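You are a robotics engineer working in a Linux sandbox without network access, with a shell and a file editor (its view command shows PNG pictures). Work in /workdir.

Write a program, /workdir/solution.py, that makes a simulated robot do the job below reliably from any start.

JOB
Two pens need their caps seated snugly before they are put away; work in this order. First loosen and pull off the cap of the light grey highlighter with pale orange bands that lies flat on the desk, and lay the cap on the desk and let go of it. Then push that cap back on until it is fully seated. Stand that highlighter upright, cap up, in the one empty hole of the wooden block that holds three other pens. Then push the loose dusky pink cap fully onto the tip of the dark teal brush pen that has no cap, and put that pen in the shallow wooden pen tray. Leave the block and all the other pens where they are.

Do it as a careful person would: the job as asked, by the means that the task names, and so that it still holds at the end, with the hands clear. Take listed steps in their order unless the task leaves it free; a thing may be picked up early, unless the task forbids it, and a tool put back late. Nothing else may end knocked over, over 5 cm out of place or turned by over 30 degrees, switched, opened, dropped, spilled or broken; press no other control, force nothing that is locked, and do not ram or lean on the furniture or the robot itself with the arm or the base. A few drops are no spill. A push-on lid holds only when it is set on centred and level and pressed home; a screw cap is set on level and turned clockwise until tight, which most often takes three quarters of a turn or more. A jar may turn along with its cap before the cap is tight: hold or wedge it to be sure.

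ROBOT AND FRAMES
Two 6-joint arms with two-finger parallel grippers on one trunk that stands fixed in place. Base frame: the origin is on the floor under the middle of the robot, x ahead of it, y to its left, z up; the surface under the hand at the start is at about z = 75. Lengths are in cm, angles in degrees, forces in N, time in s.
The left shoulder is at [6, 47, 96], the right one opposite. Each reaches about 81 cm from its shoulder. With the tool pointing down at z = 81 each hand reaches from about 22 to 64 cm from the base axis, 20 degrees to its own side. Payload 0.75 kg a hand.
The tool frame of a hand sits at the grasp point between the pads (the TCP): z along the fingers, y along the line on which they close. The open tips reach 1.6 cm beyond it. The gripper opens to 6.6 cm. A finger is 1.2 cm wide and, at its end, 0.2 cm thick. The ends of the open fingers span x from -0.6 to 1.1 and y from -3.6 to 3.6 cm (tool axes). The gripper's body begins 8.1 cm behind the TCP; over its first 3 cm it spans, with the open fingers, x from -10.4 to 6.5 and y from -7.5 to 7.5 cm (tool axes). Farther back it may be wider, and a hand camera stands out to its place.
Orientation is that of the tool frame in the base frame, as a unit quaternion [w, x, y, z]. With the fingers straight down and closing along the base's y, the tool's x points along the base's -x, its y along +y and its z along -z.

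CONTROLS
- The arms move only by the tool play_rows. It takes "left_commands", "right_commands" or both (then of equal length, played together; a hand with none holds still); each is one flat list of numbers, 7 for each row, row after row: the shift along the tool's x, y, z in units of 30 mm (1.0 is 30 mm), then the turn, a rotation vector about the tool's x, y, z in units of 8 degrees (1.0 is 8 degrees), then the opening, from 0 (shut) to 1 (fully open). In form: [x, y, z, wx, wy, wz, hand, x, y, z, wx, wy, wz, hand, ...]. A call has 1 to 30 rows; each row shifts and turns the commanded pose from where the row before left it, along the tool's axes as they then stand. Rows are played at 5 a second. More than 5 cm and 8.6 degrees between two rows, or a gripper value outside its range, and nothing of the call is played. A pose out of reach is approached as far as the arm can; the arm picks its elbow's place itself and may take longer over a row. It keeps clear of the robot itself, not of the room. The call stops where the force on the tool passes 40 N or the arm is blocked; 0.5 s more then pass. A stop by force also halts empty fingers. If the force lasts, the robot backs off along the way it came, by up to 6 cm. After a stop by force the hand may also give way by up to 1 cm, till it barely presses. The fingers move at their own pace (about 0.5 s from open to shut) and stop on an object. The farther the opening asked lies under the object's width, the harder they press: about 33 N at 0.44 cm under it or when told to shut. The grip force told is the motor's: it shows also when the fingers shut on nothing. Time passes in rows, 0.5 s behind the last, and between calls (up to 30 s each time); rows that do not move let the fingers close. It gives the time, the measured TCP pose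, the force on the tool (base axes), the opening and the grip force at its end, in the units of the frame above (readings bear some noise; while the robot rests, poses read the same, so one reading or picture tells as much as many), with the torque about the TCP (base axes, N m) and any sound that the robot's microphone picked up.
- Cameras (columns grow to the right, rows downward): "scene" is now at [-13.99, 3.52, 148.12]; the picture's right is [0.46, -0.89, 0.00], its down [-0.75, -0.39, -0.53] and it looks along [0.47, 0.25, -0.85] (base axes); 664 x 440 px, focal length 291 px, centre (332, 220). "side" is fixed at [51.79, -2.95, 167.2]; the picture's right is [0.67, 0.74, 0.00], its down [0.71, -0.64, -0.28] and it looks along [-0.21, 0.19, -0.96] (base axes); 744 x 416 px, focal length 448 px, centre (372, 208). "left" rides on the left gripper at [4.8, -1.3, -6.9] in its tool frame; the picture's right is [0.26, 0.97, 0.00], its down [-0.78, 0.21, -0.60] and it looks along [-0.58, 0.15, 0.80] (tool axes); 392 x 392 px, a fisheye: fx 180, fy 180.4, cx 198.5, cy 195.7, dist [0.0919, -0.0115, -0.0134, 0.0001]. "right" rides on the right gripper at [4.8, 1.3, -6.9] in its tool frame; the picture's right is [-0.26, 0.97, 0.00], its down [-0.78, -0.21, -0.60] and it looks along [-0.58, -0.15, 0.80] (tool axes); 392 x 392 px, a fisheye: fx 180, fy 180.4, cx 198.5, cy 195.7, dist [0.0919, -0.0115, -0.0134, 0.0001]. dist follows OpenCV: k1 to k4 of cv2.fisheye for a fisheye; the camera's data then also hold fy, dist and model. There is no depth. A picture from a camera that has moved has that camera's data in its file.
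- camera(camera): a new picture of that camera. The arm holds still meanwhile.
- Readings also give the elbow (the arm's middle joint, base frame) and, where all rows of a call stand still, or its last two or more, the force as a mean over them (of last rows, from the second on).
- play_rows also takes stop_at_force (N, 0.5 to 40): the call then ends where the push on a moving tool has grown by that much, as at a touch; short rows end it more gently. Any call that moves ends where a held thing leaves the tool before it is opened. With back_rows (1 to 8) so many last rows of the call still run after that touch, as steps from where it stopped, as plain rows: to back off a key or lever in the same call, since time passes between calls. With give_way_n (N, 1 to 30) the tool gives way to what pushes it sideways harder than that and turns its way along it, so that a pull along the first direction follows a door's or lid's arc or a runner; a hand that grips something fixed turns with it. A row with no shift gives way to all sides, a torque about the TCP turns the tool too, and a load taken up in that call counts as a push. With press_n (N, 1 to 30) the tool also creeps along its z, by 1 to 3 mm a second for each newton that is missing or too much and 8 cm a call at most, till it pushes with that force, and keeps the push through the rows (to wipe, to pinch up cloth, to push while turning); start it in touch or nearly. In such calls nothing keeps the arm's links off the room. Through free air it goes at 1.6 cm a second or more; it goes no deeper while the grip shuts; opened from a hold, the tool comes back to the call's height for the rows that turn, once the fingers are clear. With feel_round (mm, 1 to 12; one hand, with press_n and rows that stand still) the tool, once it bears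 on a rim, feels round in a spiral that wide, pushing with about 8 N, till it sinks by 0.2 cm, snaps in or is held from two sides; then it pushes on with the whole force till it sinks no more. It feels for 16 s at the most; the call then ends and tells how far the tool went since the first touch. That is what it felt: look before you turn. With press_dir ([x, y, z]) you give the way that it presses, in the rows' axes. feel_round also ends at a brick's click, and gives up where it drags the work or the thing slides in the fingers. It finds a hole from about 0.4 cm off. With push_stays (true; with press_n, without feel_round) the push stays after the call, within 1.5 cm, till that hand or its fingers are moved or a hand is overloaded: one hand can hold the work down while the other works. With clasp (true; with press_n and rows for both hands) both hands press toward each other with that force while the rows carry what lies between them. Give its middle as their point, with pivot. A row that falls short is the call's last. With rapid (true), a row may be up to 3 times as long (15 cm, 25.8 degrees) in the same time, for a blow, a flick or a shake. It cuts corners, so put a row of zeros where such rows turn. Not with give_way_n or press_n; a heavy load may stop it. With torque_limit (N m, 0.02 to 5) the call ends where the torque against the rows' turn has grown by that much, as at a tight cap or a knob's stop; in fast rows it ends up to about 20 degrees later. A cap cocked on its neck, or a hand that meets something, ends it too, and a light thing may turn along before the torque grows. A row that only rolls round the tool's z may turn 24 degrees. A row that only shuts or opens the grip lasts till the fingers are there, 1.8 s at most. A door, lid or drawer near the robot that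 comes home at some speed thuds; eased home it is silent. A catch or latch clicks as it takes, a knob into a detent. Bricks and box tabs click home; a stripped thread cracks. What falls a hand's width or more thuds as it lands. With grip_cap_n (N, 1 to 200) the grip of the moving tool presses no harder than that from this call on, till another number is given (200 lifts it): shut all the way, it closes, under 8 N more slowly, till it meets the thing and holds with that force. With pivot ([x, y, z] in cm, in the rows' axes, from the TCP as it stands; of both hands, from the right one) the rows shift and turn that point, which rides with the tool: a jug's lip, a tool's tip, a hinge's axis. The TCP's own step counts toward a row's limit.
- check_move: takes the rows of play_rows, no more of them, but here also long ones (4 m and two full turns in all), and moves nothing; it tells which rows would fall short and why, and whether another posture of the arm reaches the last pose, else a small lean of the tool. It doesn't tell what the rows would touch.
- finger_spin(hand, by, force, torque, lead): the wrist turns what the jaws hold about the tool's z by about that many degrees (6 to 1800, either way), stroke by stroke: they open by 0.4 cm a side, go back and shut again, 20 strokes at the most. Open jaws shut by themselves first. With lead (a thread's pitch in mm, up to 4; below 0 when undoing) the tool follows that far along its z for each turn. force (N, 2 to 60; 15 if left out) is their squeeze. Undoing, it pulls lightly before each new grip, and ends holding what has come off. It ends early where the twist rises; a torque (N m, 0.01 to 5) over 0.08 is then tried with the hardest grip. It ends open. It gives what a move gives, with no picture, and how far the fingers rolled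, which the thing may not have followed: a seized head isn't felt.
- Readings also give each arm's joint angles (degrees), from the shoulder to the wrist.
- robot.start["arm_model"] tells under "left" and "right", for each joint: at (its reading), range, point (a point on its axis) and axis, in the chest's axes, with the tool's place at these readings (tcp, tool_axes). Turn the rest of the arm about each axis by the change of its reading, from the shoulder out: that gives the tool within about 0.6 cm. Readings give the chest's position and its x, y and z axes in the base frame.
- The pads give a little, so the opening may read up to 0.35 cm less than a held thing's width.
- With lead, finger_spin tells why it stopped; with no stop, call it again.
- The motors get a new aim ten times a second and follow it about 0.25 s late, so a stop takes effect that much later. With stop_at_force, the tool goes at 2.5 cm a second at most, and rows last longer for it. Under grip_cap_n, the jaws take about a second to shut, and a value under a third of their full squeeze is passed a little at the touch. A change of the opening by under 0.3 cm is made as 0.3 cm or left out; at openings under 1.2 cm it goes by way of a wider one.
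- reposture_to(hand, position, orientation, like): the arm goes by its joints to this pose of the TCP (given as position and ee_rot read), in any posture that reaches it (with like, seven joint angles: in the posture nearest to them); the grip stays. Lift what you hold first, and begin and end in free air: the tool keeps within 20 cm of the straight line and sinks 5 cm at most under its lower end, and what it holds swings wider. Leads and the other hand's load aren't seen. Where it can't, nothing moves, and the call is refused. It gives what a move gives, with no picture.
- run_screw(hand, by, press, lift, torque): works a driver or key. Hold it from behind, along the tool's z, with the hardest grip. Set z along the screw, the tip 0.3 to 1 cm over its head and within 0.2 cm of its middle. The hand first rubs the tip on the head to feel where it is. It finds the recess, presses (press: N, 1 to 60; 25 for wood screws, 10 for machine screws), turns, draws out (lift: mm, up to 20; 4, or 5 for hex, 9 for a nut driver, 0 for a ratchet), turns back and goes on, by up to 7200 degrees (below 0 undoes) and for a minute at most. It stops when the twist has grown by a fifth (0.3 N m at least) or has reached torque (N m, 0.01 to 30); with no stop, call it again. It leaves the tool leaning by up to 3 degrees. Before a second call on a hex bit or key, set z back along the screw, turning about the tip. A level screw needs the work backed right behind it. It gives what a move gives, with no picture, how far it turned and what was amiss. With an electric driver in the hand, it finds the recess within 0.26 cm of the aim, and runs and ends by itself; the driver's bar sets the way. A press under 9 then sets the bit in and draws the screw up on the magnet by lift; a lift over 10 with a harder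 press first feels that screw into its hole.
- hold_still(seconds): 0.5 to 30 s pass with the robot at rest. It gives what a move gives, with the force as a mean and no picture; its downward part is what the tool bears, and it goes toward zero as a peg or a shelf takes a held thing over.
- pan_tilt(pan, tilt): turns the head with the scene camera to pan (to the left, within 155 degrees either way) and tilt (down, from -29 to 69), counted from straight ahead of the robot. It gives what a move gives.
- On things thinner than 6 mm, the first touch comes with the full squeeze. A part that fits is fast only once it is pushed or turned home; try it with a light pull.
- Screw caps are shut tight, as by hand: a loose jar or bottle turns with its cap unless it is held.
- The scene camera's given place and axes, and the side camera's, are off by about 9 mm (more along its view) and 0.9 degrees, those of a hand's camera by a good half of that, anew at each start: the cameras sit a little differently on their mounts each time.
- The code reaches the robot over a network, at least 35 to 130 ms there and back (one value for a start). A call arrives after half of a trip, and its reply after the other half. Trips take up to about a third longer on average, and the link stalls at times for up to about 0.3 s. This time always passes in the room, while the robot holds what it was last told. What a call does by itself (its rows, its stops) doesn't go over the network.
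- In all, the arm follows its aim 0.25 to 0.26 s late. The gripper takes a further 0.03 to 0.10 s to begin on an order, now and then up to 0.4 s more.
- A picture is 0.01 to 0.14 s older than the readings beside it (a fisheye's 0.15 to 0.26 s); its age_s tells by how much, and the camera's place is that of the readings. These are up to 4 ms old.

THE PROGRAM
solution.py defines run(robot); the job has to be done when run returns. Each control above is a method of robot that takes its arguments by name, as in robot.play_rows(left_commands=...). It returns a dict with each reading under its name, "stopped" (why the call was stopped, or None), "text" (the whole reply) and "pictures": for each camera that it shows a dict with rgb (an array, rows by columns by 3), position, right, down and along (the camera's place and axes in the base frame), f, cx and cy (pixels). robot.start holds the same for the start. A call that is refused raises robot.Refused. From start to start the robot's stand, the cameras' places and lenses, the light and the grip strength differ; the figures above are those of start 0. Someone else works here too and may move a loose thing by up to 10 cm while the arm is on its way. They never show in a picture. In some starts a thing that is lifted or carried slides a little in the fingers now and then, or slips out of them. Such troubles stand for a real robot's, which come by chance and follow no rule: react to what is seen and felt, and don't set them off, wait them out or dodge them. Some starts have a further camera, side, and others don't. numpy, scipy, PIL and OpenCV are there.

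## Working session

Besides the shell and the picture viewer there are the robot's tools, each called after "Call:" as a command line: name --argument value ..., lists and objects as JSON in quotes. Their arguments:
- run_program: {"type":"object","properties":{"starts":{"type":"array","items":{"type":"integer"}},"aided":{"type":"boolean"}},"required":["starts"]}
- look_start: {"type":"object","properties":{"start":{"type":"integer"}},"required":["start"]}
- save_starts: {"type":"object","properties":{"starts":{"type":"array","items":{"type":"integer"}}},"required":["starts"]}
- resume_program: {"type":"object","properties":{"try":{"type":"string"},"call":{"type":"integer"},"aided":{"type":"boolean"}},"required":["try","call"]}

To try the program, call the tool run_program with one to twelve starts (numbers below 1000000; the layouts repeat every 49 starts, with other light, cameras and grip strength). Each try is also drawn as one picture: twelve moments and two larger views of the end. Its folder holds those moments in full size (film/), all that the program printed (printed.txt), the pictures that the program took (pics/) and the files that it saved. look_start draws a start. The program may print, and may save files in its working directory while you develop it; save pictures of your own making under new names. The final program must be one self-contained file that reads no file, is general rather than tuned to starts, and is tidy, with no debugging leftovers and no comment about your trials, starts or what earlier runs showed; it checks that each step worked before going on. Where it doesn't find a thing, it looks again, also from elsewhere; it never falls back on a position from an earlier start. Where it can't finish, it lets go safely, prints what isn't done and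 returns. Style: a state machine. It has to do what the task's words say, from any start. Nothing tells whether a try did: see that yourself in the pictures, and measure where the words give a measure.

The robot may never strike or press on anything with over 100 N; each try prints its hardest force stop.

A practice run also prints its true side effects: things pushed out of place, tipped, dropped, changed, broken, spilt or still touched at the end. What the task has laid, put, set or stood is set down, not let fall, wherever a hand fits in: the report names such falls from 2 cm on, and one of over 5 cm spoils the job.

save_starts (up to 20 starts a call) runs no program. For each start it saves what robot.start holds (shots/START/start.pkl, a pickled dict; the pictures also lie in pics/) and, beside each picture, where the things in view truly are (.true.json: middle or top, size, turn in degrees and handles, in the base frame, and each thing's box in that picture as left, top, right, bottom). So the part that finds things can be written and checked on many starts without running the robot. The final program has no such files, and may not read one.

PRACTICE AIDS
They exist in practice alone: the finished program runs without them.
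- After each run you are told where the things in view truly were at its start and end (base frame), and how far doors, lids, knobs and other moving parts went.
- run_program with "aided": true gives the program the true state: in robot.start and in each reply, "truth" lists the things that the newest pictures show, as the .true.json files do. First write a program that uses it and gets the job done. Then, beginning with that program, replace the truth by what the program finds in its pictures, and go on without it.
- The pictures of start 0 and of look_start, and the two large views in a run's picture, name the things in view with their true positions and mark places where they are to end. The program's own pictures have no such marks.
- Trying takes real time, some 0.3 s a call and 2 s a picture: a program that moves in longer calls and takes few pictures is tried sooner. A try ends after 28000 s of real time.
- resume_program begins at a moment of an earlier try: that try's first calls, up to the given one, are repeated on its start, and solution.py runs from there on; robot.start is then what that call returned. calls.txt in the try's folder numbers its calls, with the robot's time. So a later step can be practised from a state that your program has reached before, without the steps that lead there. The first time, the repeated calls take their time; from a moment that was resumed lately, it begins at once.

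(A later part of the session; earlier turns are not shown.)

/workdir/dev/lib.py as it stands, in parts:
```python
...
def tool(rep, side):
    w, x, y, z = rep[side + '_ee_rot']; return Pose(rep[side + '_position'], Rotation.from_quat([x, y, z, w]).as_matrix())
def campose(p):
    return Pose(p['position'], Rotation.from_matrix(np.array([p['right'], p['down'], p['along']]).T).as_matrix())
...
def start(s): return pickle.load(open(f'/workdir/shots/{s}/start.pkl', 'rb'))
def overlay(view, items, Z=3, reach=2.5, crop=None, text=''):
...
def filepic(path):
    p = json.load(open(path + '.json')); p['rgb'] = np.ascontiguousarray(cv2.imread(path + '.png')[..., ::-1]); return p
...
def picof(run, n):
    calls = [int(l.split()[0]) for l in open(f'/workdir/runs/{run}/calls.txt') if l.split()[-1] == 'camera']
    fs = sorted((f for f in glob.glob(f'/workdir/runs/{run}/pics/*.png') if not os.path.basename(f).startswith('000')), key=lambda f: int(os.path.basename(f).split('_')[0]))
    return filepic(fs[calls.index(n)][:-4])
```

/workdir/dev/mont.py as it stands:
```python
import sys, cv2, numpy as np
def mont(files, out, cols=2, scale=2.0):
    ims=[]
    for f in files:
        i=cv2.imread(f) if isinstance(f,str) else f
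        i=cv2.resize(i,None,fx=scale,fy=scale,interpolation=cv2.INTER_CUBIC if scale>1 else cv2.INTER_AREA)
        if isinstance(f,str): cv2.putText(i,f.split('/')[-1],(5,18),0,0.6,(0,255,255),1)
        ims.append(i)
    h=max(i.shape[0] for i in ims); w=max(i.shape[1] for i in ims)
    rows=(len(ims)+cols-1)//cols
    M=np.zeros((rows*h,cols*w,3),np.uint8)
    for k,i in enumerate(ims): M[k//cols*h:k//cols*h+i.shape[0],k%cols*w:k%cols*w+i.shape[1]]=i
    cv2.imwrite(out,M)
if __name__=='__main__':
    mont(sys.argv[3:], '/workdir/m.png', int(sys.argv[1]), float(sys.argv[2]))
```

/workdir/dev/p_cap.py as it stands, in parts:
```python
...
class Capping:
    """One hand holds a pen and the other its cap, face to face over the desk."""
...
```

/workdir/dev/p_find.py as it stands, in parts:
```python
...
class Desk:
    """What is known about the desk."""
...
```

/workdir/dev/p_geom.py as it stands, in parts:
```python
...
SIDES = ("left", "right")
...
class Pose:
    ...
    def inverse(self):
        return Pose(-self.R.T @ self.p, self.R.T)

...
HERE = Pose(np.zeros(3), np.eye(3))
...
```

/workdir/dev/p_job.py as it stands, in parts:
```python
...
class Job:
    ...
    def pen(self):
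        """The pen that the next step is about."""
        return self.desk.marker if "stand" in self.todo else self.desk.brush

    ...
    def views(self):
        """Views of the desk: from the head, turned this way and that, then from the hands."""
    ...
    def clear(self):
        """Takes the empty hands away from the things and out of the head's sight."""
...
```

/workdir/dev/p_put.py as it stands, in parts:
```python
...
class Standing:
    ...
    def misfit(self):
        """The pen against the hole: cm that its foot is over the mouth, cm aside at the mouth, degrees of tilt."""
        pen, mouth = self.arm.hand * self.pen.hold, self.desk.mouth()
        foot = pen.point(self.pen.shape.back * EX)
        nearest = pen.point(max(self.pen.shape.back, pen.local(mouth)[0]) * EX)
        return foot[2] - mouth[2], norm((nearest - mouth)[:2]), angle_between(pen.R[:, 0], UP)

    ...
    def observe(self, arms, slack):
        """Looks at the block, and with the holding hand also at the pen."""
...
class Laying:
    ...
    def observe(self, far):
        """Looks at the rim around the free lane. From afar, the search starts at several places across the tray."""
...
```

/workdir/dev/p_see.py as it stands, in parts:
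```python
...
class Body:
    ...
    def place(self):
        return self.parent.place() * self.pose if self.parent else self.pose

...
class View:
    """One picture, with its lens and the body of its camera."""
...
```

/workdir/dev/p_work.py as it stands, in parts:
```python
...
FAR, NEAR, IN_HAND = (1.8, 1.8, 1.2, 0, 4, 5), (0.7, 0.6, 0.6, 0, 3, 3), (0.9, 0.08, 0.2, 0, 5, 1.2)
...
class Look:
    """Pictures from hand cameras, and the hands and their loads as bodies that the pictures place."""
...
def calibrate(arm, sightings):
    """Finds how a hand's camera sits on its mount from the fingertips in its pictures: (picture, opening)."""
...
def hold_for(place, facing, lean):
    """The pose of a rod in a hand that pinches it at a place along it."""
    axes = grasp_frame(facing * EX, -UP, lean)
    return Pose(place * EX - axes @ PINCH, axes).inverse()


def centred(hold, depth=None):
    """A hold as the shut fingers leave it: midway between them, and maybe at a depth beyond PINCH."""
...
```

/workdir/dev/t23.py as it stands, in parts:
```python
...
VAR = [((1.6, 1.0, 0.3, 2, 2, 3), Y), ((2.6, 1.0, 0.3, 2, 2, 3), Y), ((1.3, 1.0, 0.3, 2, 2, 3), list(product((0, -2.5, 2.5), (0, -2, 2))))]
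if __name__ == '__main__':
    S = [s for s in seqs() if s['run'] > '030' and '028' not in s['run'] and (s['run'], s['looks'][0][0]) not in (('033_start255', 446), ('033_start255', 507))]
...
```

View /workdir/m.png

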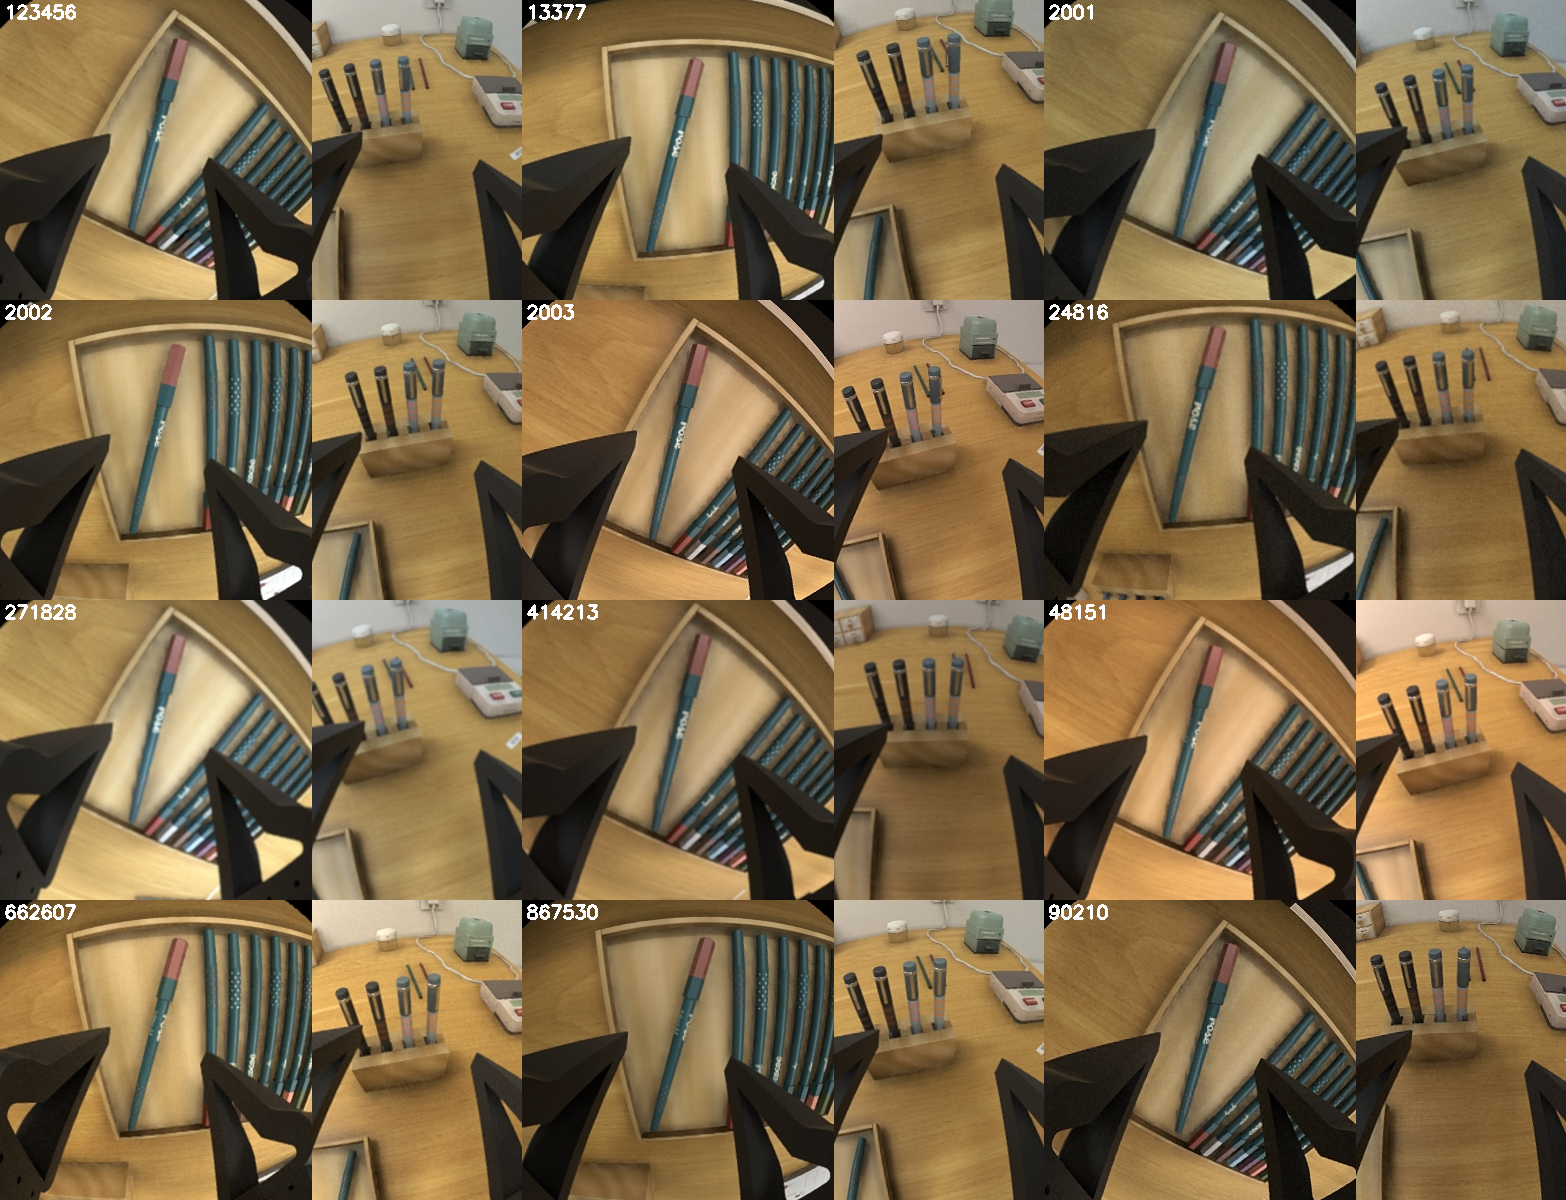

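```bash
cd /workdir/runs/036_start2003; awk '$4=="camera"{printf "%s@%d ", $1, $2}' calls.txt | fold -w 200; echo; ls pics/*.png | xargs -n1 basename | sed 's/.png//; s/_left/l/; s/_right/r/; s/_scene/s/' | tr '\n' ' ' | fold -w 200; cat /workdir/dev/it.sh; cd /workdir/dev; ./it.sh 035; ./it.sh 034
```

```text
2@4 4@11 6@12 10@39 14@46 17@50 23@61 27@80 32@96 33@96 37@103 38@103 41@108 42@108 44@111 45@111 54@124 55@124 74@178 76@181 79@186 82@190 89@202 95@233 96@233 100@240 101@240 105@247 106@247 110@253
 111@253 115@259 116@259 118@262 119@262 123@268 124@268 126@271 127@271 131@277 132@277 134@280 135@280 139@286 140@286 143@290 144@291 148@297 149@297 151@299 152@299 154@302 155@302 159@308 160@308
 163@312 164@312 167@316 168@316 170@319 171@319 173@321 174@321 178@327 179@328 181@330 182@330 186@336 187@336 190@341 191@341 194@345 195@345 197@348 198@348 202@354 203@354 205@356 206@356 208@359
 209@359 211@362 212@362 215@366 216@366 234@405 250@446 253@454 255@466 259@473 263@480 269@490 272@502 275@507 278@512 284@522 288@537 289@537 293@544 294@544 298@551 299@551 302@556 303@557 307@563
 308@563 315@570 316@570 339@635 342@646 345@651 348@656 354@666 358@678 361@690 362@690 365@696 366@696 368@701 369@701 371@706 372@706 374@710 375@711 379@718 384@735 387@747 391@754 395@761 402@773
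 406@786 409@790 412@795 418@805 425@842 426@842 430@849 431@849 435@856 436@856 438@860 439@860 443@866 444@866 448@872 449@872 453@879 454@879 458@886 459@886 467@894 468@895 475@913 478@921 480@927
 482@931 494@954 497@963 501@979 502@980 
000l 000r 000s 000_side 002l 005r 007s 014r 019r 022r 030r 036r 043r 044l 049r 050l 054r 055l 057r 058l 069r 070l 094l 096l 100l 103l 111l 119r 120l 125r 126l 130r 131l 136r 137l 141r 142l 144r 145l 1
50r 151l 153r 154l 158r 159l 161r 162l 167r 168l 171r 172l 176r 177l 180r 181l 183r 184l 188r 189l 192r 193l 197r 198l 200r 201l 203r 204l 208r 209l 211r 212l 217r 218l 221r 222l 225r 226l 228r 229l 2
34r 235l 237r 238l 240r 241l 243r 244l 247r 248l 268l 286r 289s 291r 295r 300r 306r 309l 313l 316l 322l 327r 328l 332r 333l 337r 338l 341r 342l 347r 348l 355r 356l 381r 384r 387r 390r 397r 401l 404l 4
05r 409l 410r 412l 413r 415l 416r 418l 419r 423l 429s 432l 436l 440l 447l 452r 455r 458r 464r 472l 473r 477l 478r 482l 483r 485l 486r 491l 492r 496l 497r 501l 502r 506l 507r 515l 516r 524l 527l 529l 5
31l 543l 547s 551l 552l cd /workdir/runs; for d in $1*; do echo "## $d"; awk '/^==/{if(s)print s; s=""} /meeting/{gsub(/[][]/," "); s=s sprintf("(%d,%d,%d) ",$2,$3,$6)} /snap/{s=s "SNAP "} /MISFIT/{gsub(/[][]/," "); s=s sprintf("%.1f/%.2f/%.0f%s ",$2,$3,$4,$5==1?"":"*")} /HOLE/{gsub(/[][]/," "); if($5!="None")s=s sprintf("h%.1f/%.2f/%.0f ",$5,$6,$7)}' $d/log.txt; done
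## 035_start54
(38,-14,90) 4.6/0.82/1* 
(38,-14,90) 3.5/3.48/7* 3.3/0.77/3 3.0/0.08/0 2.2/0.06/0 1.0/0.11/0 0.1/0.04/0 SNAP 0.1/0.03/1 
h-0.6/19.45/90 h3.8/4.02/2 h0.7/0.10/1 h-1.4/0.10/0 h-3.7/0.15/1 h-5.3/0.06/1 
(38,-8,-110) 5.0/3.37/1* 4.6/0.21/4 4.5/0.11/2 3.0/0.23/0 3.5/0.05/0 3.1/0.12/0 1.9/0.02/0 0.6/0.04/1 SNAP -0.1/0.05/0 
## 035_start57
(38,-14,90) 4.3/0.69/1* 
(38,-14,90) 4.0/2.49/3* 3.4/0.73/4 3.0/0.03/0 2.1/0.09/1 2.0/0.15/1 2.3/0.24/0 2.8/0.04/0 2.1/0.04/1 0.8/0.11/3 0.9/0.04/1 0.3/0.03/1 SNAP 0.1/0.02/2 
h-0.7/16.95/90 h3.1/3.31/2 h0.8/0.09/1 h-1.2/0.02/0 h-3.5/0.05/0 h-5.3/0.15/1 
(35,-8,-110) 5.9/1.31/2* 4.6/0.42/4 4.6/0.03/3 4.5/0.10/0 2.9/0.13/3 3.2/0.08/1 1.8/0.07/0 0.5/0.05/0 SNAP -0.4/0.03/1 
## 035_start58
(38,-14,90) 4.2/1.08/2* 
(38,-14,90) 3.8/2.14/2* 3.4/0.52/2 3.1/0.09/1 2.0/0.21/3 2.5/0.04/2 2.1/0.10/1 0.8/0.12/2 0.2/0.02/1 SNAP 0.1/0.02/1 
h-0.8/21.62/90 h3.4/3.51/3 h0.6/0.14/1 h1.1/0.07/0 h-1.0/0.31/3 h-3.7/0.12/2 h-5.0/0.02/2 
(38,-2,-100) 5.1/2.86/1* 4.6/0.24/1 4.5/0.09/0 2.9/0.08/1 1.7/0.12/0 0.6/0.12/0 SNAP -0.0/0.05/1 
## 035_start59
(38,-14,90) 4.9/0.74/2* 
(38,-14,90) 4.5/3.05/3* 3.4/0.87/4 3.0/0.06/0 2.3/0.12/0 1.9/0.14/0 2.2/0.22/0 2.6/0.02/1 2.2/0.02/1 0.9/0.04/0 0.2/0.03/0 SNAP 0.0/0.01/1 
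h-0.8/14.38/90 h2.9/2.25/3 h0.7/0.38/1 h0.8/0.10/1 h-1.2/0.13/0 h-3.3/0.04/0 h-5.2/0.04/1 
(41,-8,-110) 5.6/2.67/1* 4.6/0.42/4 4.6/0.05/0 3.0/0.11/0 1.8/0.16/0 0.4/0.05/0 SNAP -0.2/0.02/1 
## 035_start60
(38,-8,110) 4.6/0.73/2* 
(38,-8,110) 4.5/2.06/3* 3.6/0.86/2 3.0/0.19/0 3.0/0.04/0 2.2/0.07/1 1.1/0.06/1 0.3/0.05/0 SNAP 0.1/0.01/3 
h-0.5/15.81/90 h3.1/2.50/1 h0.8/0.07/1 h-1.6/0.10/2 h-3.7/0.06/1 h-5.3/0.08/0 
(41,-8,-110) 6.4/2.38/2* 4.5/0.14/3 4.5/0.12/0 4.5/0.06/0 2.9/0.02/0 1.6/0.05/0 0.3/0.08/0 SNAP -0.5/0.03/1 
## 035_start61
(38,-14,90) 4.4/0.91/1* 
(38,-14,90) 5.2/0.98/1* 3.3/0.47/2 3.0/0.06/0 2.2/0.15/0 2.2/0.05/0 1.0/0.07/1 0.1/0.05/1 SNAP 0.0/0.02/0 
h-0.5/17.88/90 h3.6/2.75/2 h0.8/0.13/1 h1.1/0.05/1 h-1.2/0.08/0 h-3.5/0.07/0 h-5.3/0.11/1 
(41,-8,-110) 6.7/3.15/1* 4.5/0.32/6 4.4/0.06/1 3.0/0.01/1 1.7/0.02/0 0.4/0.02/0 SNAP -0.3/0.01/1 
## 035_start62
(38,-14,90) 4.5/1.05/2* 
(38,-14,90) 3.5/4.68/5* 3.3/0.62/3 3.2/0.22/0 3.0/0.03/0 2.2/0.03/0 0.9/0.05/0 0.1/0.05/1 SNAP 0.0/0.02/0 
h-0.5/22.50/92 h3.3/3.01/2 h0.7/0.18/1 h0.8/0.13/3 h0.8/0.14/2 h0.9/0.10/0 h-1.2/0.09/0 h-3.4/0.07/0 h-5.2/0.04/0 
(35,-8,-110) 4.0/4.51/3* 4.5/0.46/5 4.5/0.15/1 4.7/0.40/1 4.5/0.09/0 3.0/0.08/1 1.6/0.03/0 0.3/0.05/0 SNAP -0.6/0.03/1 
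## 035_start63
(38,-8,110) 4.5/1.06/2* 
(38,-8,110) 4.8/2.68/6* 3.3/0.46/0 3.0/0.08/0 2.2/0.09/0 1.0/0.09/0 0.1/0.02/1 SNAP 0.0/0.01/1 
h-1.9/13.34/84 h3.0/2.44/3 h1.2/0.29/1 h0.8/0.08/0 h-1.1/0.17/0 h-3.1/0.19/1 h-5.3/0.05/0 
(38,-14,-90) 6.4/1.08/3* 4.5/0.17/4 4.5/0.14/4 4.5/0.05/0 3.0/0.05/0 2.5/0.20/0 2.8/0.15/1 1.7/0.15/0 0.3/0.05/1 SNAP -0.2/0.01/1 
## 034_start1480
(38,-14,90) 4.9/0.77/3* 
(38,-14,90) 4.8/3.16/2* 3.1/0.79/3 3.2/0.16/0 3.0/0.07/0 2.1/0.06/1 1.9/0.21/2 2.3/0.24/1 2.8/0.18/1 2.8/0.08/0 2.1/0.13/1 2.3/0.04/0 1.9/0.20/1 2.3/0.24/0 2.6/0.08/0 2.1/0.17/0 2.2/0.09/0 1.9/0.17/1 2.2/0.29/0 2.7/0.13/0 2.7/0.06/0 2.1/0.13/2 2.1/0.05/0 0.9/0.07/0 0.1/0.03/1 SNAP 0.0/0.01/1 
h-0.8/24.49/88 h3.0/2.82/3 h0.7/0.15/0 h0.9/0.08/1 h-1.6/0.11/1 h-3.7/0.04/1 h-5.2/0.07/0 
(41,-8,-110) 5.6/2.31/1* 4.3/0.54/1 4.5/0.00/0 2.9/0.16/1 3.0/0.03/0 1.8/0.09/0 0.7/0.05/0 SNAP 0.0/0.06/1 
## 034_start255
(38,-14,90) 4.9/0.46/3* 
(38,-14,90) 4.2/2.79/3* 3.3/0.83/3 3.1/0.09/0 2.2/0.10/1 1.2/0.10/0 0.1/0.04/0 SNAP 0.0/0.03/1 
h-0.4/15.10/90 h3.5/4.19/3 h1.1/0.15/1 h1.0/0.13/1 h0.9/0.05/0 h-1.3/0.08/1 h-3.2/0.17/1 h-5.1/0.21/1 
(35,-14,-110) 5.4/3.10/2* 4.4/0.40/1 4.5/0.06/0 2.9/0.09/1 1.6/0.13/0 0.4/0.03/0 SNAP -0.3/0.04/1 
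## 034_start39
(38,-14,90) 4.1/0.90/2* 
(38,-14,90) 5.4/2.25/7* 3.1/0.37/1 3.1/0.08/0 2.0/0.02/0 0.8/0.09/0 0.2/0.07/0 SNAP 0.1/0.02/1 
h-0.8/17.00/90 h2.8/2.81/5 h0.8/0.02/1 h-1.3/0.14/1 h-3.4/0.11/1 h-5.2/0.04/0 
(38,-8,-110) 7.2/2.03/7* 4.8/0.14/7 4.5/0.18/2 4.6/0.10/1 2.8/0.17/1 3.0/0.15/0 3.1/0.06/0 1.8/0.09/0 0.6/0.08/1 SNAP -0.1/0.07/1 
## 034_start43
(38,-14,90) 4.7/1.14/5* 
(38,-14,90) 3.5/3.56/3* 3.1/0.36/4 3.0/0.10/0 2.1/0.01/0 0.8/0.08/1 0.2/0.06/0 SNAP 0.1/0.03/3 
h-0.7/20.63/90 h3.7/3.27/1 h0.9/0.05/2 h-1.3/0.07/0 h-3.5/0.14/1 h-5.4/0.10/1 
(38,-8,-110) 4.7/3.09/3* 4.6/0.54/3 4.5/0.02/0 3.1/0.16/1 3.1/0.06/0 1.9/0.10/0 0.6/0.09/1 SNAP -0.3/0.03/2 
## 034_start44
(38,-14,90) 4.4/1.02/1* 
(38,-14,90) 5.4/2.28/2* 3.5/0.97/1 3.1/0.20/1 3.0/0.05/1 2.2/0.00/0 0.9/0.07/1 0.3/0.05/1 SNAP 0.1/0.02/1 
h-1.2/10.73/88 h4.5/4.71/4 h0.7/0.17/0 h0.8/0.04/1 h-1.4/0.09/2 h-3.5/0.17/2 h-5.2/0.14/1 
(38,-8,-110) 5.9/4.94/2* 4.6/0.20/3 4.4/0.14/2 4.6/0.13/1 4.5/0.08/1 3.0/0.04/1 1.6/0.04/0 0.3/0.04/0 SNAP -0.3/0.02/1 
## 034_start54
(38,-14,90) 4.5/1.12/1* 
(38,-14,90) 3.4/3.69/7* 3.4/0.83/2 3.0/0.08/0 2.1/0.13/0 2.0/0.04/0 0.9/0.12/0 0.2/0.02/1 SNAP 0.0/0.04/1 
h-0.8/19.55/90 h3.7/4.13/2 h0.7/0.09/0 h-1.4/0.13/1 h-3.2/0.06/1 h-5.3/0.11/0 
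## 034_start55
(38,-14,90) 4.3/0.81/1* 
(38,-14,90) 5.8/1.54/3* 3.2/0.52/2 3.1/0.11/2 2.1/0.05/0 1.9/0.11/1 2.2/0.14/0 2.3/0.25/1 2.9/0.09/1 2.0/0.04/1 1.8/0.03/2 2.0/0.03/1 1.9/0.16/2 2.2/0.27/1 2.7/0.41/0 3.0/0.15/1 3.0/0.04/1 2.1/0.05/1 0.8/0.05/2 0.2/0.07/1 SNAP 0.1/0.04/1 
h-0.9/19.63/90 h2.8/2.96/3 h1.0/0.20/0 h0.9/0.05/0 h-1.4/0.12/1 h-3.6/0.08/1 h-5.3/0.05/0 
(38,-8,-110) 7.2/2.52/2* 4.5/0.09/10 4.7/0.13/1 4.4/0.09/1 2.8/0.07/1 1.6/0.15/1 0.3/0.02/0 SNAP -0.4/0.04/1 
## 034_start56
(38,-14,90) 4.6/0.93/4* 
(38,-14,90) 3.3/4.23/9* 3.1/0.22/1 3.0/0.03/1 2.2/0.12/0 1.3/0.11/0 0.1/0.05/1 SNAP 0.0/0.03/1 
h-1.1/24.20/88 h3.0/1.07/2 h0.8/0.59/3 h0.6/0.04/1 h-1.4/0.39/2 h-3.8/0.22/1 h-5.4/0.24/1 
(38,-8,-110) 4.0/3.33/4* 4.5/0.61/4 4.5/0.21/6 4.5/0.18/0 4.6/0.07/1 2.9/0.15/3 3.0/0.09/0 1.7/0.14/0 0.3/0.06/0 SNAP -0.2/0.01/1 
```

```bash
cd /workdir/runs; for r in 029 030 031 033 034 035 036; do echo "$r: $(ls -d ${r}_* | wc -l)"; grep -H . ${r}_*/printed.txt | sed 's/\/printed.txt//' | cut -c1-170; done; cd 036_start2003/pics; python /workdir/dev/mont.py 6 0.66 141_right.png 142_left.png 144_right.png 145_left.png 150_right.png 151_left.png 153_right.png 154_left.png 158_right.png 159_left.png 161_right.png 162_left.png 240_right.png 241_left.png 243_right.png 244_left.png 247_right.png 248_left.png
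```

```text
029: 4
029_start4:['drop recap highlighter 2', 'drop cap_brush brush 2']
029_start4:recap: the highlighter slipped out of the fingers
029_start4:cap_brush: the brush pen slipped out of the fingers
029_start6:['holders']
029_start6:stand: the block does not show where it should be
029_start8:['move']
029_start9:['holders', 'drop stand highlighter 1']
029_start9:stand: the highlighter slipped out of the fingers
030: 8
031: 12
031_start1480:recap: a move ended early: stopped in row 1 (left hand): the force on the tool passed its limit at 40 N (the readings are from after the stop); the commande
031_start1480:cap_brush: the brush pen slipped out of the fingers
031_start255:cap_brush: the brush pen slipped out of the fingers
031_start255:cap_brush: the fingers missed the pink cap
031_start255:recover: the brush pen does not lie where it was seen
031_start255:cap_brush: the brush pen does not lie where it was seen
031_start255:cap_brush: the brush pen does not lie where it was seen
031_start255:cap_brush: the brush pen does not lie where it was seen
031_start255:Not done: push the pink cap onto the brush pen; put the brush pen in the tray; see that the brush pen lies in the tray; see that the highlighter still stands
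031_start39:uncap: a move ended early: it led out of reach
031_start39:uncap: a move ended early: it led out of reach
031_start39:recover: a move ended early: it led out of reach
033: 12
033_start1480:cap_brush: the brush pen slipped out of the fingers
033_start255:cap_brush: the brush pen slipped out of the fingers
033_start255:recover: the pink cap does not lie where it was seen
033_start255:put_in_tray: the brush pen does not go down into the tray
033_start255:put_in_tray: the brush pen does not go down into the tray
033_start39:put_in_tray: the brush pen does not go down into the tray
033_start43:recap: the highlighter does not show where it should be
033_start43:cap_brush: the pink cap slipped out of the fingers
033_start44:review: the brush pen does not lie in the tray
033_start44:review: the brush pen does not lie in the tray
033_start44:review: the brush pen does not lie in the tray
034: 8
034_start54:cap_brush: the pink cap is out of reach
034_start54:cap_brush: the fingers missed the brush pen
034_start54:recover: the left arm cannot reach that far
034_start54:recover: the left arm cannot reach that far
034_start54:recover: the left arm cannot reach that far
034_start54:recover: the left arm cannot reach that far
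034_start54:Not done: push the pink cap onto the brush pen; put the brush pen in the tray; see that the brush pen lies in the tray; see that the highlighter still stands
035: 8
035_start63:cap_brush: a move ended early: it led out of reach
036: 12
036_start2003:recap: the highlighter's cap does not go over the tip
```

View /workdir/m.png

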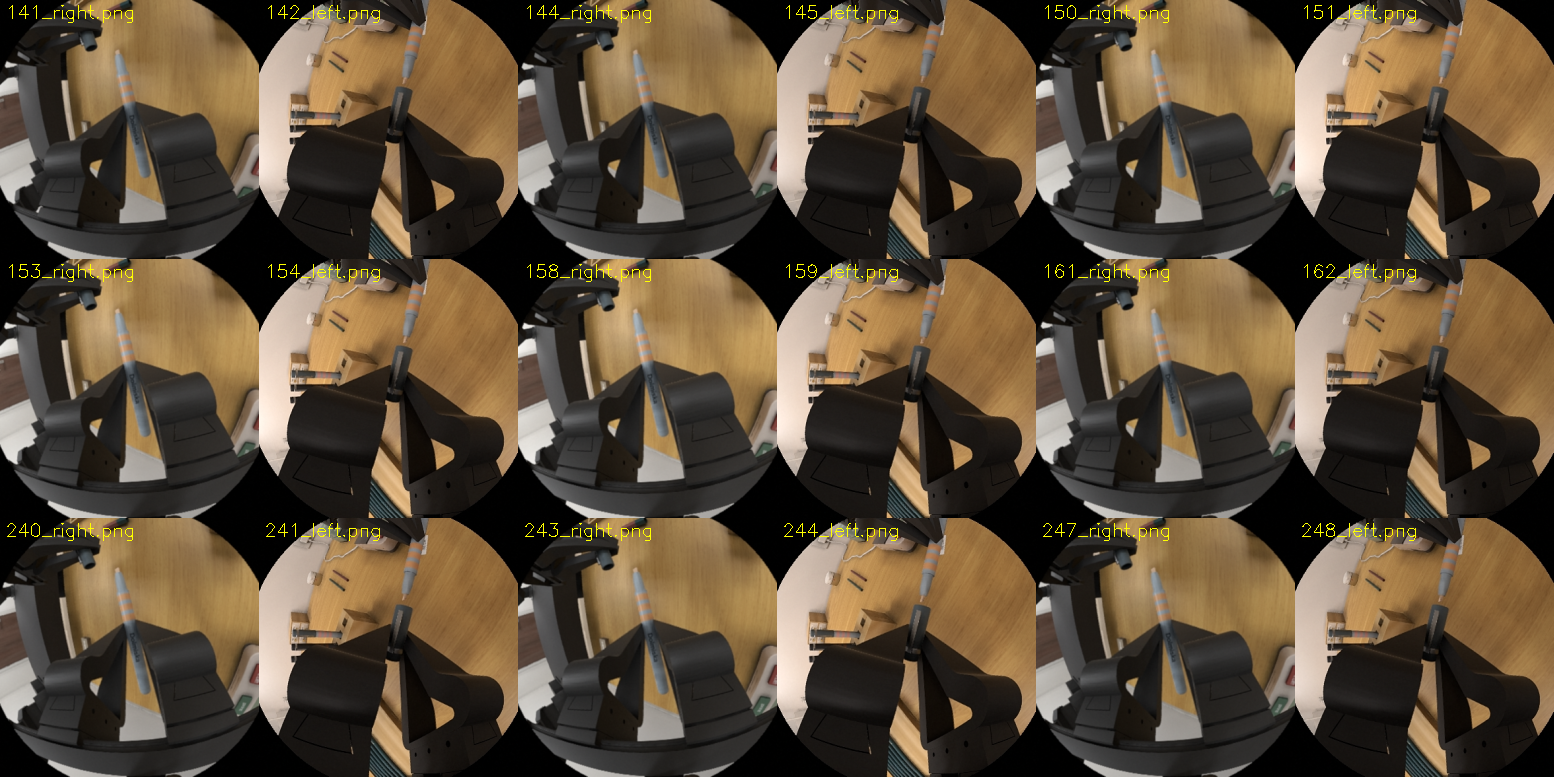

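```bash
cd /workdir/dev; cat lib.py; sed -n 1,45p t24.py; cat ../runs/036_start2003/pics/119_right.json | cut -c1-600
```

```text
import sys, os, pickle, json, glob, time
for f in os.environ.get('PARTS', 'p_geom p_arm p_see p_shape p_find p_work p_cap p_put p_job').split():
    exec(compile(open(f'/workdir/dev/{f}.py').read(), f + '.py', 'exec'))
np.set_printoptions(precision=2, suppress=True, linewidth=200)
from mont import mont
def tool(rep, side):
    w, x, y, z = rep[side + '_ee_rot']; return Pose(rep[side + '_position'], Rotation.from_quat([x, y, z, w]).as_matrix())
def campose(p):
    return Pose(p['position'], Rotation.from_matrix(np.array([p['right'], p['down'], p['along']]).T).as_matrix())
def shots(folder):
    """(n, side, picture, last readings, truth)"""
    st, log = pickle.load(open(f'/workdir/runs/{folder}/log.pkl', 'rb'))
    last = st; out = [(0, c, p, st, {t['name']: t for t in st.get('truth', [])}) for c, p in st['pictures'].items()]
    for n, name, kw, rep in log:
        if 'left_position' in rep: last = rep
        for c, p in rep.get('pictures', {}).items(): out.append((n, c, p, last, {t['name']: t for t in rep.get('truth', [])}))
    return out
def start(s): return pickle.load(open(f'/workdir/shots/{s}/start.pkl', 'rb'))
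def overlay(view, items, Z=3, reach=2.5, crop=None, text=''):
    im = cv2.resize(np.ascontiguousarray(view.rgb[..., ::-1].astype(np.uint8)), None, fx=Z, fy=Z, interpolation=cv2.INTER_CUBIC)
    cs, _ = cv2.findContours(cv2.resize((view.clear > .5).astype(np.uint8), None, fx=Z, fy=Z, interpolation=cv2.INTER_NEAREST), cv2.RETR_LIST, cv2.CHAIN_APPROX_NONE)
    cv2.drawContours(im, cs, -1, (200, 120, 0), 1)
    allp = []
    for shape, pose in items:
        S = Sight(view, shape, Body(pose)); S.measure(pose, reach); px = S.outline(pose)[1]; allp.append(px)
        for p, t, g in zip(px, S.targets, np.sqrt(S.weights / shape.weight)):
            a = tuple(np.round(((p + .5) * Z - .5) * 16).clip(-1e5, 1e5).astype(int).tolist()); b = tuple(np.round(((t + .5) * Z - .5) * 16).clip(-1e5, 1e5).astype(int).tolist())
            if g > .25: cv2.line(im, a, b, (255, 0, 255), 1, cv2.LINE_AA, 4)
            cv2.circle(im, a, 20, (0, int(255 * min(1, 2 * g)), int(255 * min(1, 2 - 2 * g))), -1, cv2.LINE_AA, 4)
    if crop:
        allp = np.vstack(allp); c = (np.clip(allp, 0, np.array(view.rgb.shape[1::-1])).max(0) + np.clip(allp, 0, np.array(view.rgb.shape[1::-1])).min(0)) / 2 * Z
        im = cv2.getRectSubPix(im, (int(crop[0] * Z), int(crop[1] * Z)), (float(round(c[0])) + .5, float(round(c[1])) + .5))
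    cv2.putText(im, text, (4, 14), 0, .45, (0, 0, 0), 3); cv2.putText(im, text, (4, 14), 0, .45, (255, 255, 255), 1)
    return im
def filepic(path):
    p = json.load(open(path + '.json')); p['rgb'] = np.ascontiguousarray(cv2.imread(path + '.png')[..., ::-1]); return p
I0 = Pose([0, 0, 0], np.eye(3))
_cal = {}
def mount(s, side):
    if (s, side) not in _cal:
        st = start(s) if isinstance(s, int) else pickle.load(open(f'/workdir/runs/{s}/log.pkl', 'rb'))[0]
        p = st['pictures'][side]; m = tool(st, side).inverse() * campose(p)
        v = View(p, Body(m)); b = Body(I0, [.5, .5, .5, .3, .3, .3]); S = Sight(v, fingertips(st[side + '_gripper_width']), b)
        S.measure(v.climb(S.shape, I0, [.5, .5, .5, .3, .3, .3])[1], 2.5); fit([S]); _cal[s, side] = b.pose.inverse() * m
    return _cal[s, side]
def rectify(view, pose, x0, x1, S=60, half=1.0):
    e = pose.local(view.camera.place().p); t = unit(np.cross(EX, e))
    xs = np.arange(x0, x1, 1 / S); ys = np.arange(-half, half, 1 / S)
    P = pose.point(xs[None, :, None] * EX + ys[:, None, None] * t)
    im = cv2.remap(np.ascontiguousarray(view.rgb[..., ::-1].astype(np.uint8)), view.pixels(P).astype(np.float32), None, cv2.INTER_CUBIC)
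    return im
def drawprof(im, rod, x0, S=60, half=1.0):
    im = im.copy()
    for a, b, r0, r1, c in rod.pieces:
        for sg in (1, -1): cv2.line(im, (int((a - x0) * S), int((half + sg * r0) * S)), (int((b - x0) * S), int((half + sg * r1) * S)), (0, 255, 0), 1)
        cv2.line(im, (int((a - x0) * S), int((half + r0) * S)), (int((a - x0) * S), int((half + r0) * S) + 8), (0, 255, 0), 1)
    for k in range(int(np.ceil(x0)), int(x0 + im.shape[1] / S) + 1):
        cv2.line(im, (int((k - x0) * S), 0), (int((k - x0) * S), 8), (0, 0, 0), 1); cv2.putText(im, str(k), (int((k - x0) * S) + 2, 14), 0, .4, (0, 0, 0), 1)
    return im
def tagged(folder):
    st, log = pickle.load(open(f'/workdir/runs/{folder}/log.pkl', 'rb')); last = st; out = {}
    for n, name, kw, rep in log:
        if 'left_position' in rep: last = rep
        if name == 'camera': out[kw.get('tag', n), kw['camera']] = (rep['pictures'][kw['camera']], last)
    return out

def handview(s, p, last, c, slack=(1,1,.6,3,3,3)):
    hand = Body(tool(last, c), slack); v = View(p, Body(mount(s, c), parent=hand)); w = last[c + '_gripper_width']
    for sign in (1, -1):
        H = (FINGER_HULL + [0, w / 2, 0]) * [1, sign, 1]; v.hide(hand.pose.point(H))
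    return v, hand
def picof(run, n):
    calls = [int(l.split()[0]) for l in open(f'/workdir/runs/{run}/calls.txt') if l.split()[-1] == 'camera']
    fs = sorted((f for f in glob.glob(f'/workdir/runs/{run}/pics/*.png') if not os.path.basename(f).startswith('000')), key=lambda f: int(os.path.basename(f).split('_')[0]))
    return filepic(fs[calls.index(n)][:-4])
from lib import *
import re
from multiprocessing import Pool
from types import SimpleNamespace as NS
def num(s): return [float(x) for x in re.findall(r'-?\d+\.?\d*', s)]
def seqs():
    for d in sorted(glob.glob('/workdir/runs/0[23]*')):
        if not os.path.exists(d + '/log.txt'): continue
        L = open(d + '/log.txt').read().split('\n'); tray = hold = seq = None; state = ''
        for i, l in enumerate(L):
            if l.startswith('=='):
                state = l.split()[1]
                if seq and seq['looks']: yield seq
                seq = None
            m = re.match(r"  tray \(array\(\[\s*([-\d.]+)\s*,\s*([-\d.]+)\s*\]\), '\[\s*([-\d.]+)\s+([-\d.]+)\s+([-\d.]+)\s*\] hd ([-\d.]+)", l)
            if m: tray = [float(x) for x in m.groups()]
            if l.startswith('   look'): n = int(l.split()[1])
            m = re.match(r"      l w ([\d.]+) bias .* hold at ([-\d.]+) y .* lean ([-\d.]+) yaw [-\d.]+ true \[(.*)\]", l)
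            if m:
                if seq is not None: seq['looks'].append((n, float(m[1]), np.array(num(m[4]))))
                else: hold = (float(m[2]), float(m[3]))
            if l.startswith('  lane') and state == 'put_in_tray' and tray and hold:
                seq = dict(run=os.path.basename(d), tray=tray, hold=hold, looks=[])
class Arm2:
    side = 'left'
    hand = property(lambda s: s.pose * s.bias)
def setup(seq):
    st = start(0); nominal = tool(st, 'left').inverse() * campose(st['pictures']['left'])
    arm = Arm2(); arm.mount = nominal; arm.bias = HERE
    p0 = filepic(f"/workdir/runs/{seq['run']}/pics/000_left")
    calibrate(arm, [(p0, 6.6)])
    desk = Desk(); pen = desk.brush; pen.capped = True; arm.load = pen
    pen.hold = pen.first_hold = centred(hold_for(seq['hold'][0], 1, seq['hold'][1]), 0.1)
    t = seq['tray']; desk.tray.pose = level(t[2:5], t[5]); desk.lane = np.array(t[:2])
    return arm, desk, nominal
def parts(spec, lane):
    lo, hi = lane + [-1.5, 1.5]
    if spec == 'lane': return tray_shape(lo, hi, 3.0)
    if spec == 'full8': return tray_shape(-np.inf, np.inf, 8.0)
    if spec == 'full5': return tray_shape(-np.inf, np.inf, 5.0)
    if spec == 'both': return Group([(tray_shape(lo, hi, 4.0), HERE, 1.0), (tray_shape(-np.inf, np.inf, 8.0), HERE, 1.0)])
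    if spec == 'U': return tray_shape(*np.where(np.abs(lane) > 11, lane * 2, -np.sign(lane.mean()) * 11.5), 4.0)
def one(a):
    seq, spec = a
    arm, desk, nominal = setup(seq); desk.tray.shape = parts(spec, desk.lane)
{"position": [47.89, -12.29, 90.29], "right": [0.8204, 0.0571, -0.5689], "down": [0.2522, -0.9292, 0.2703], "along": [-0.5132, -0.3653, -0.7767], "f": 180.0, "cx": 198.5, "cy": 195.7, "fy": 180.4, "dist": [0.0919, -0.0115, -0.0134, 0.0001], "model": "fisheye", "age_s": 0.232}
```

```bash
cd /workdir/dev; export OMP_NUM_THREADS=1; cat > t30.py <<'E'
from lib import *
from types import SimpleNamespace as NS
class Arm2:
    hand = property(lambda s: s.pose * s.bias)
def setup(run):
    st = start(0); arms = {}
    for side in SIDES:
        a = arms[side] = Arm2(); a.side = side; a.nominal = a.mount = tool(st, side).inverse() * campose(st['pictures'][side]); a.bias = HERE
        calibrate(a, [(filepic(f"/workdir/runs/{run}/pics/000_{side}"), 6.6)])
    return arms
def replay(run, calls, lean=20, draw=(), observe=None):
    arms = setup(run); desk = Desk(); pen = desk.marker; pen.capped = False
    R, L = arms['right'], arms['left']; R.load, L.load = pen, pen.cap; R.width = L.width = 1.0
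    pen.hold = pen.first_hold = centred(hold_for(-3.5, 1, lean), 0.1); pen.cap.hold = pen.cap.first_hold = centred(hold_for(2.1, -1, 28), 0.1)
    pics = {}
    rig = NS(robot=NS(camera=lambda camera: {'pictures': pics}), other=lambda a: L if a is R else R)
    c = Capping(NS(rig=rig), pen, R); ims = []
    _climb = View.climb; sc = []
    def climb(s, *a, **k):
        r = _climb(s, *a, **k); sc.append(round(r[0], 2)); return r
    View.climb = climb
    _keep = Look.keep
    def keep(s):
        _keep(s)
        for a, v in s.views.items(): ims.append(overlay(v, [(S.shape, S.body.place()) for S in s.sights if S.view is v], Z=3)[:600, 250:850])
    Look.keep = keep
    for k, n in enumerate(calls):
        pics['right'], pics['left'] = picof(run, n), picof(run, n + 1)
        for a in (R, L): a.pose = campose(pics[a.side]) * a.nominal.inverse()
        before = np.array(c.misfit()); sc.clear()
        r = c.observe(FAR, False) if k == 0 else c.observe()
        print(n, 'before', before, 'after', np.array(r), sc, 'bias', R.bias.p, L.bias.p)
    View.climb, Look.keep = _climb, _keep
    return ims
if __name__ == '__main__':
    for lean in (28, 20, 10):
        ims = replay('036_start2003', (95, 100, 105, 110), lean)
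        if lean == 20: cv2.imwrite('/workdir/m.png', cv2.resize(np.vstack([np.hstack(ims[0::2]), np.hstack(ims[1::2])]), None, fx=.66, fy=.66))
E
python t30.py
```

```text
95 before [4.27 2.28 2.32] after [3.36 3.39 1.65 0.  ] [0.84, 0.8, 0.73] bias [0.64 0.5  0.09] [ 0.74  0.33 -0.06]
100 before [3.09 0.06 0.28] after [2.95 0.45 3.38 0.  ] [0.84, 0.78, 0.65, 0.2] bias [0.74 0.39 0.02] [0.73 0.4  0.09]
105 before [3.09 0.13 0.5 ] after [3.11 0.25 0.22 0.  ] [0.85, 0.78, 0.64, 0.19] bias [0.71 0.34 0.03] [0.69 0.36 0.12]
110 before [2.95 0.1  0.5 ] after [2.88 0.12 0.9  0.  ] [0.85, 0.81, 0.65, 0.11] bias [0.75 0.27 0.01] [0.69 0.38 0.19]
95 before [4.23 2.34 6.18] after [3.36 3.39 1.7  0.  ] [0.83, 0.8, 0.73] bias [0.64 0.5  0.11] [ 0.75  0.31 -0.06]
100 before [3.09 0.06 0.23] after [2.95 0.45 3.41 0.  ] [0.84, 0.78, 0.65, 0.21] bias [0.74 0.39 0.04] [0.74 0.38 0.09]
105 before [3.09 0.13 0.47] after [3.11 0.25 0.24 0.  ] [0.84, 0.78, 0.65, 0.21] bias [0.71 0.34 0.06] [0.7  0.34 0.12]
110 before [2.95 0.1  0.48] after [2.88 0.12 0.88 0.  ] [0.85, 0.81, 0.65, 0.11] bias [0.75 0.27 0.04] [0.7  0.36 0.2 ]
95 before [ 3.98  3.01 16.1 ] after [3.36 3.37 1.86 0.  ] [0.82, 0.8, 0.73] bias [0.63 0.49 0.15] [ 0.77  0.26 -0.05]
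100 before [3.1  0.05 0.07] after [2.95 0.46 3.46 0.  ] [0.85, 0.78, 0.65, 0.22] bias [0.74 0.38 0.1 ] [0.77 0.32 0.1 ]
105 before [3.09 0.14 0.43] after [3.11 0.24 0.21 0.  ] [0.85, 0.78, 0.65, 0.2] bias [0.7  0.33 0.12] [0.73 0.27 0.12]
110 before [2.95 0.1  0.52] after [2.88 0.12 0.87 0.  ] [0.85, 0.81, 0.65, 0.11] bias [0.75 0.27 0.09] [0.73 0.3  0.2 ]
```

View /workdir/m.png

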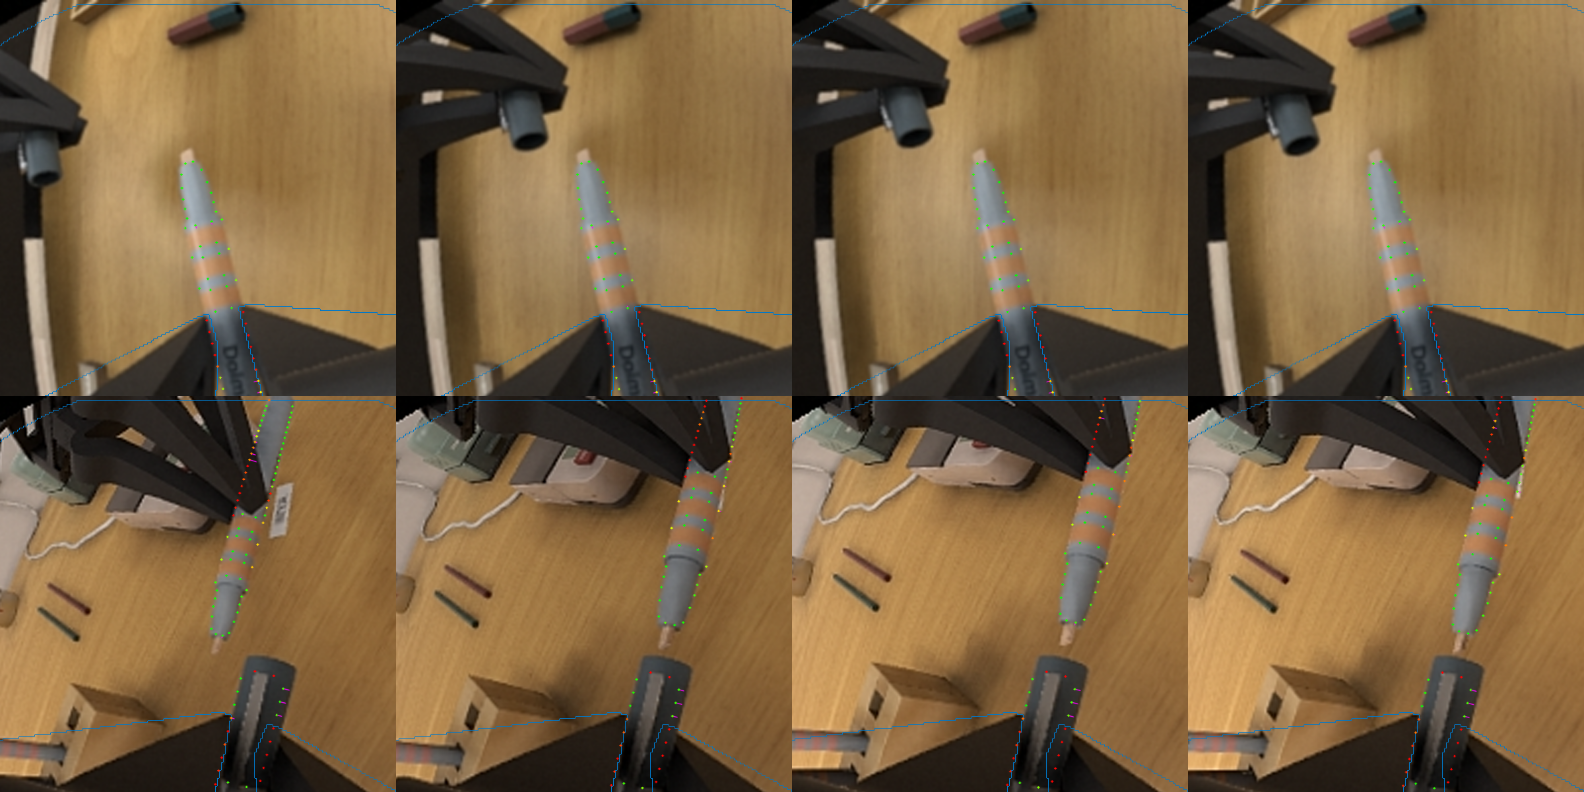

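```bash
cd /workdir/runs/036_start2003/pics; python - <<'E'
import cv2, numpy as np
ims=[]
for n in ('070_left','094_left','103_left','111_left','120_left','248_left','316_left','322_left','328_left'):
    im=cv2.imread(n+'.png')[70:270,130:290]; im=cv2.resize(im,None,fx=2,fy=2,interpolation=cv2.INTER_CUBIC); cv2.putText(im,n,(4,18),0,.6,(255,255,255),2); ims.append(im)
ims.append(np.zeros_like(ims[0]))
cv2.imwrite('/workdir/m.png',np.vstack([np.hstack(ims[:5]),np.hstack(ims[5:])]))
E
```

```text
(no output)
```

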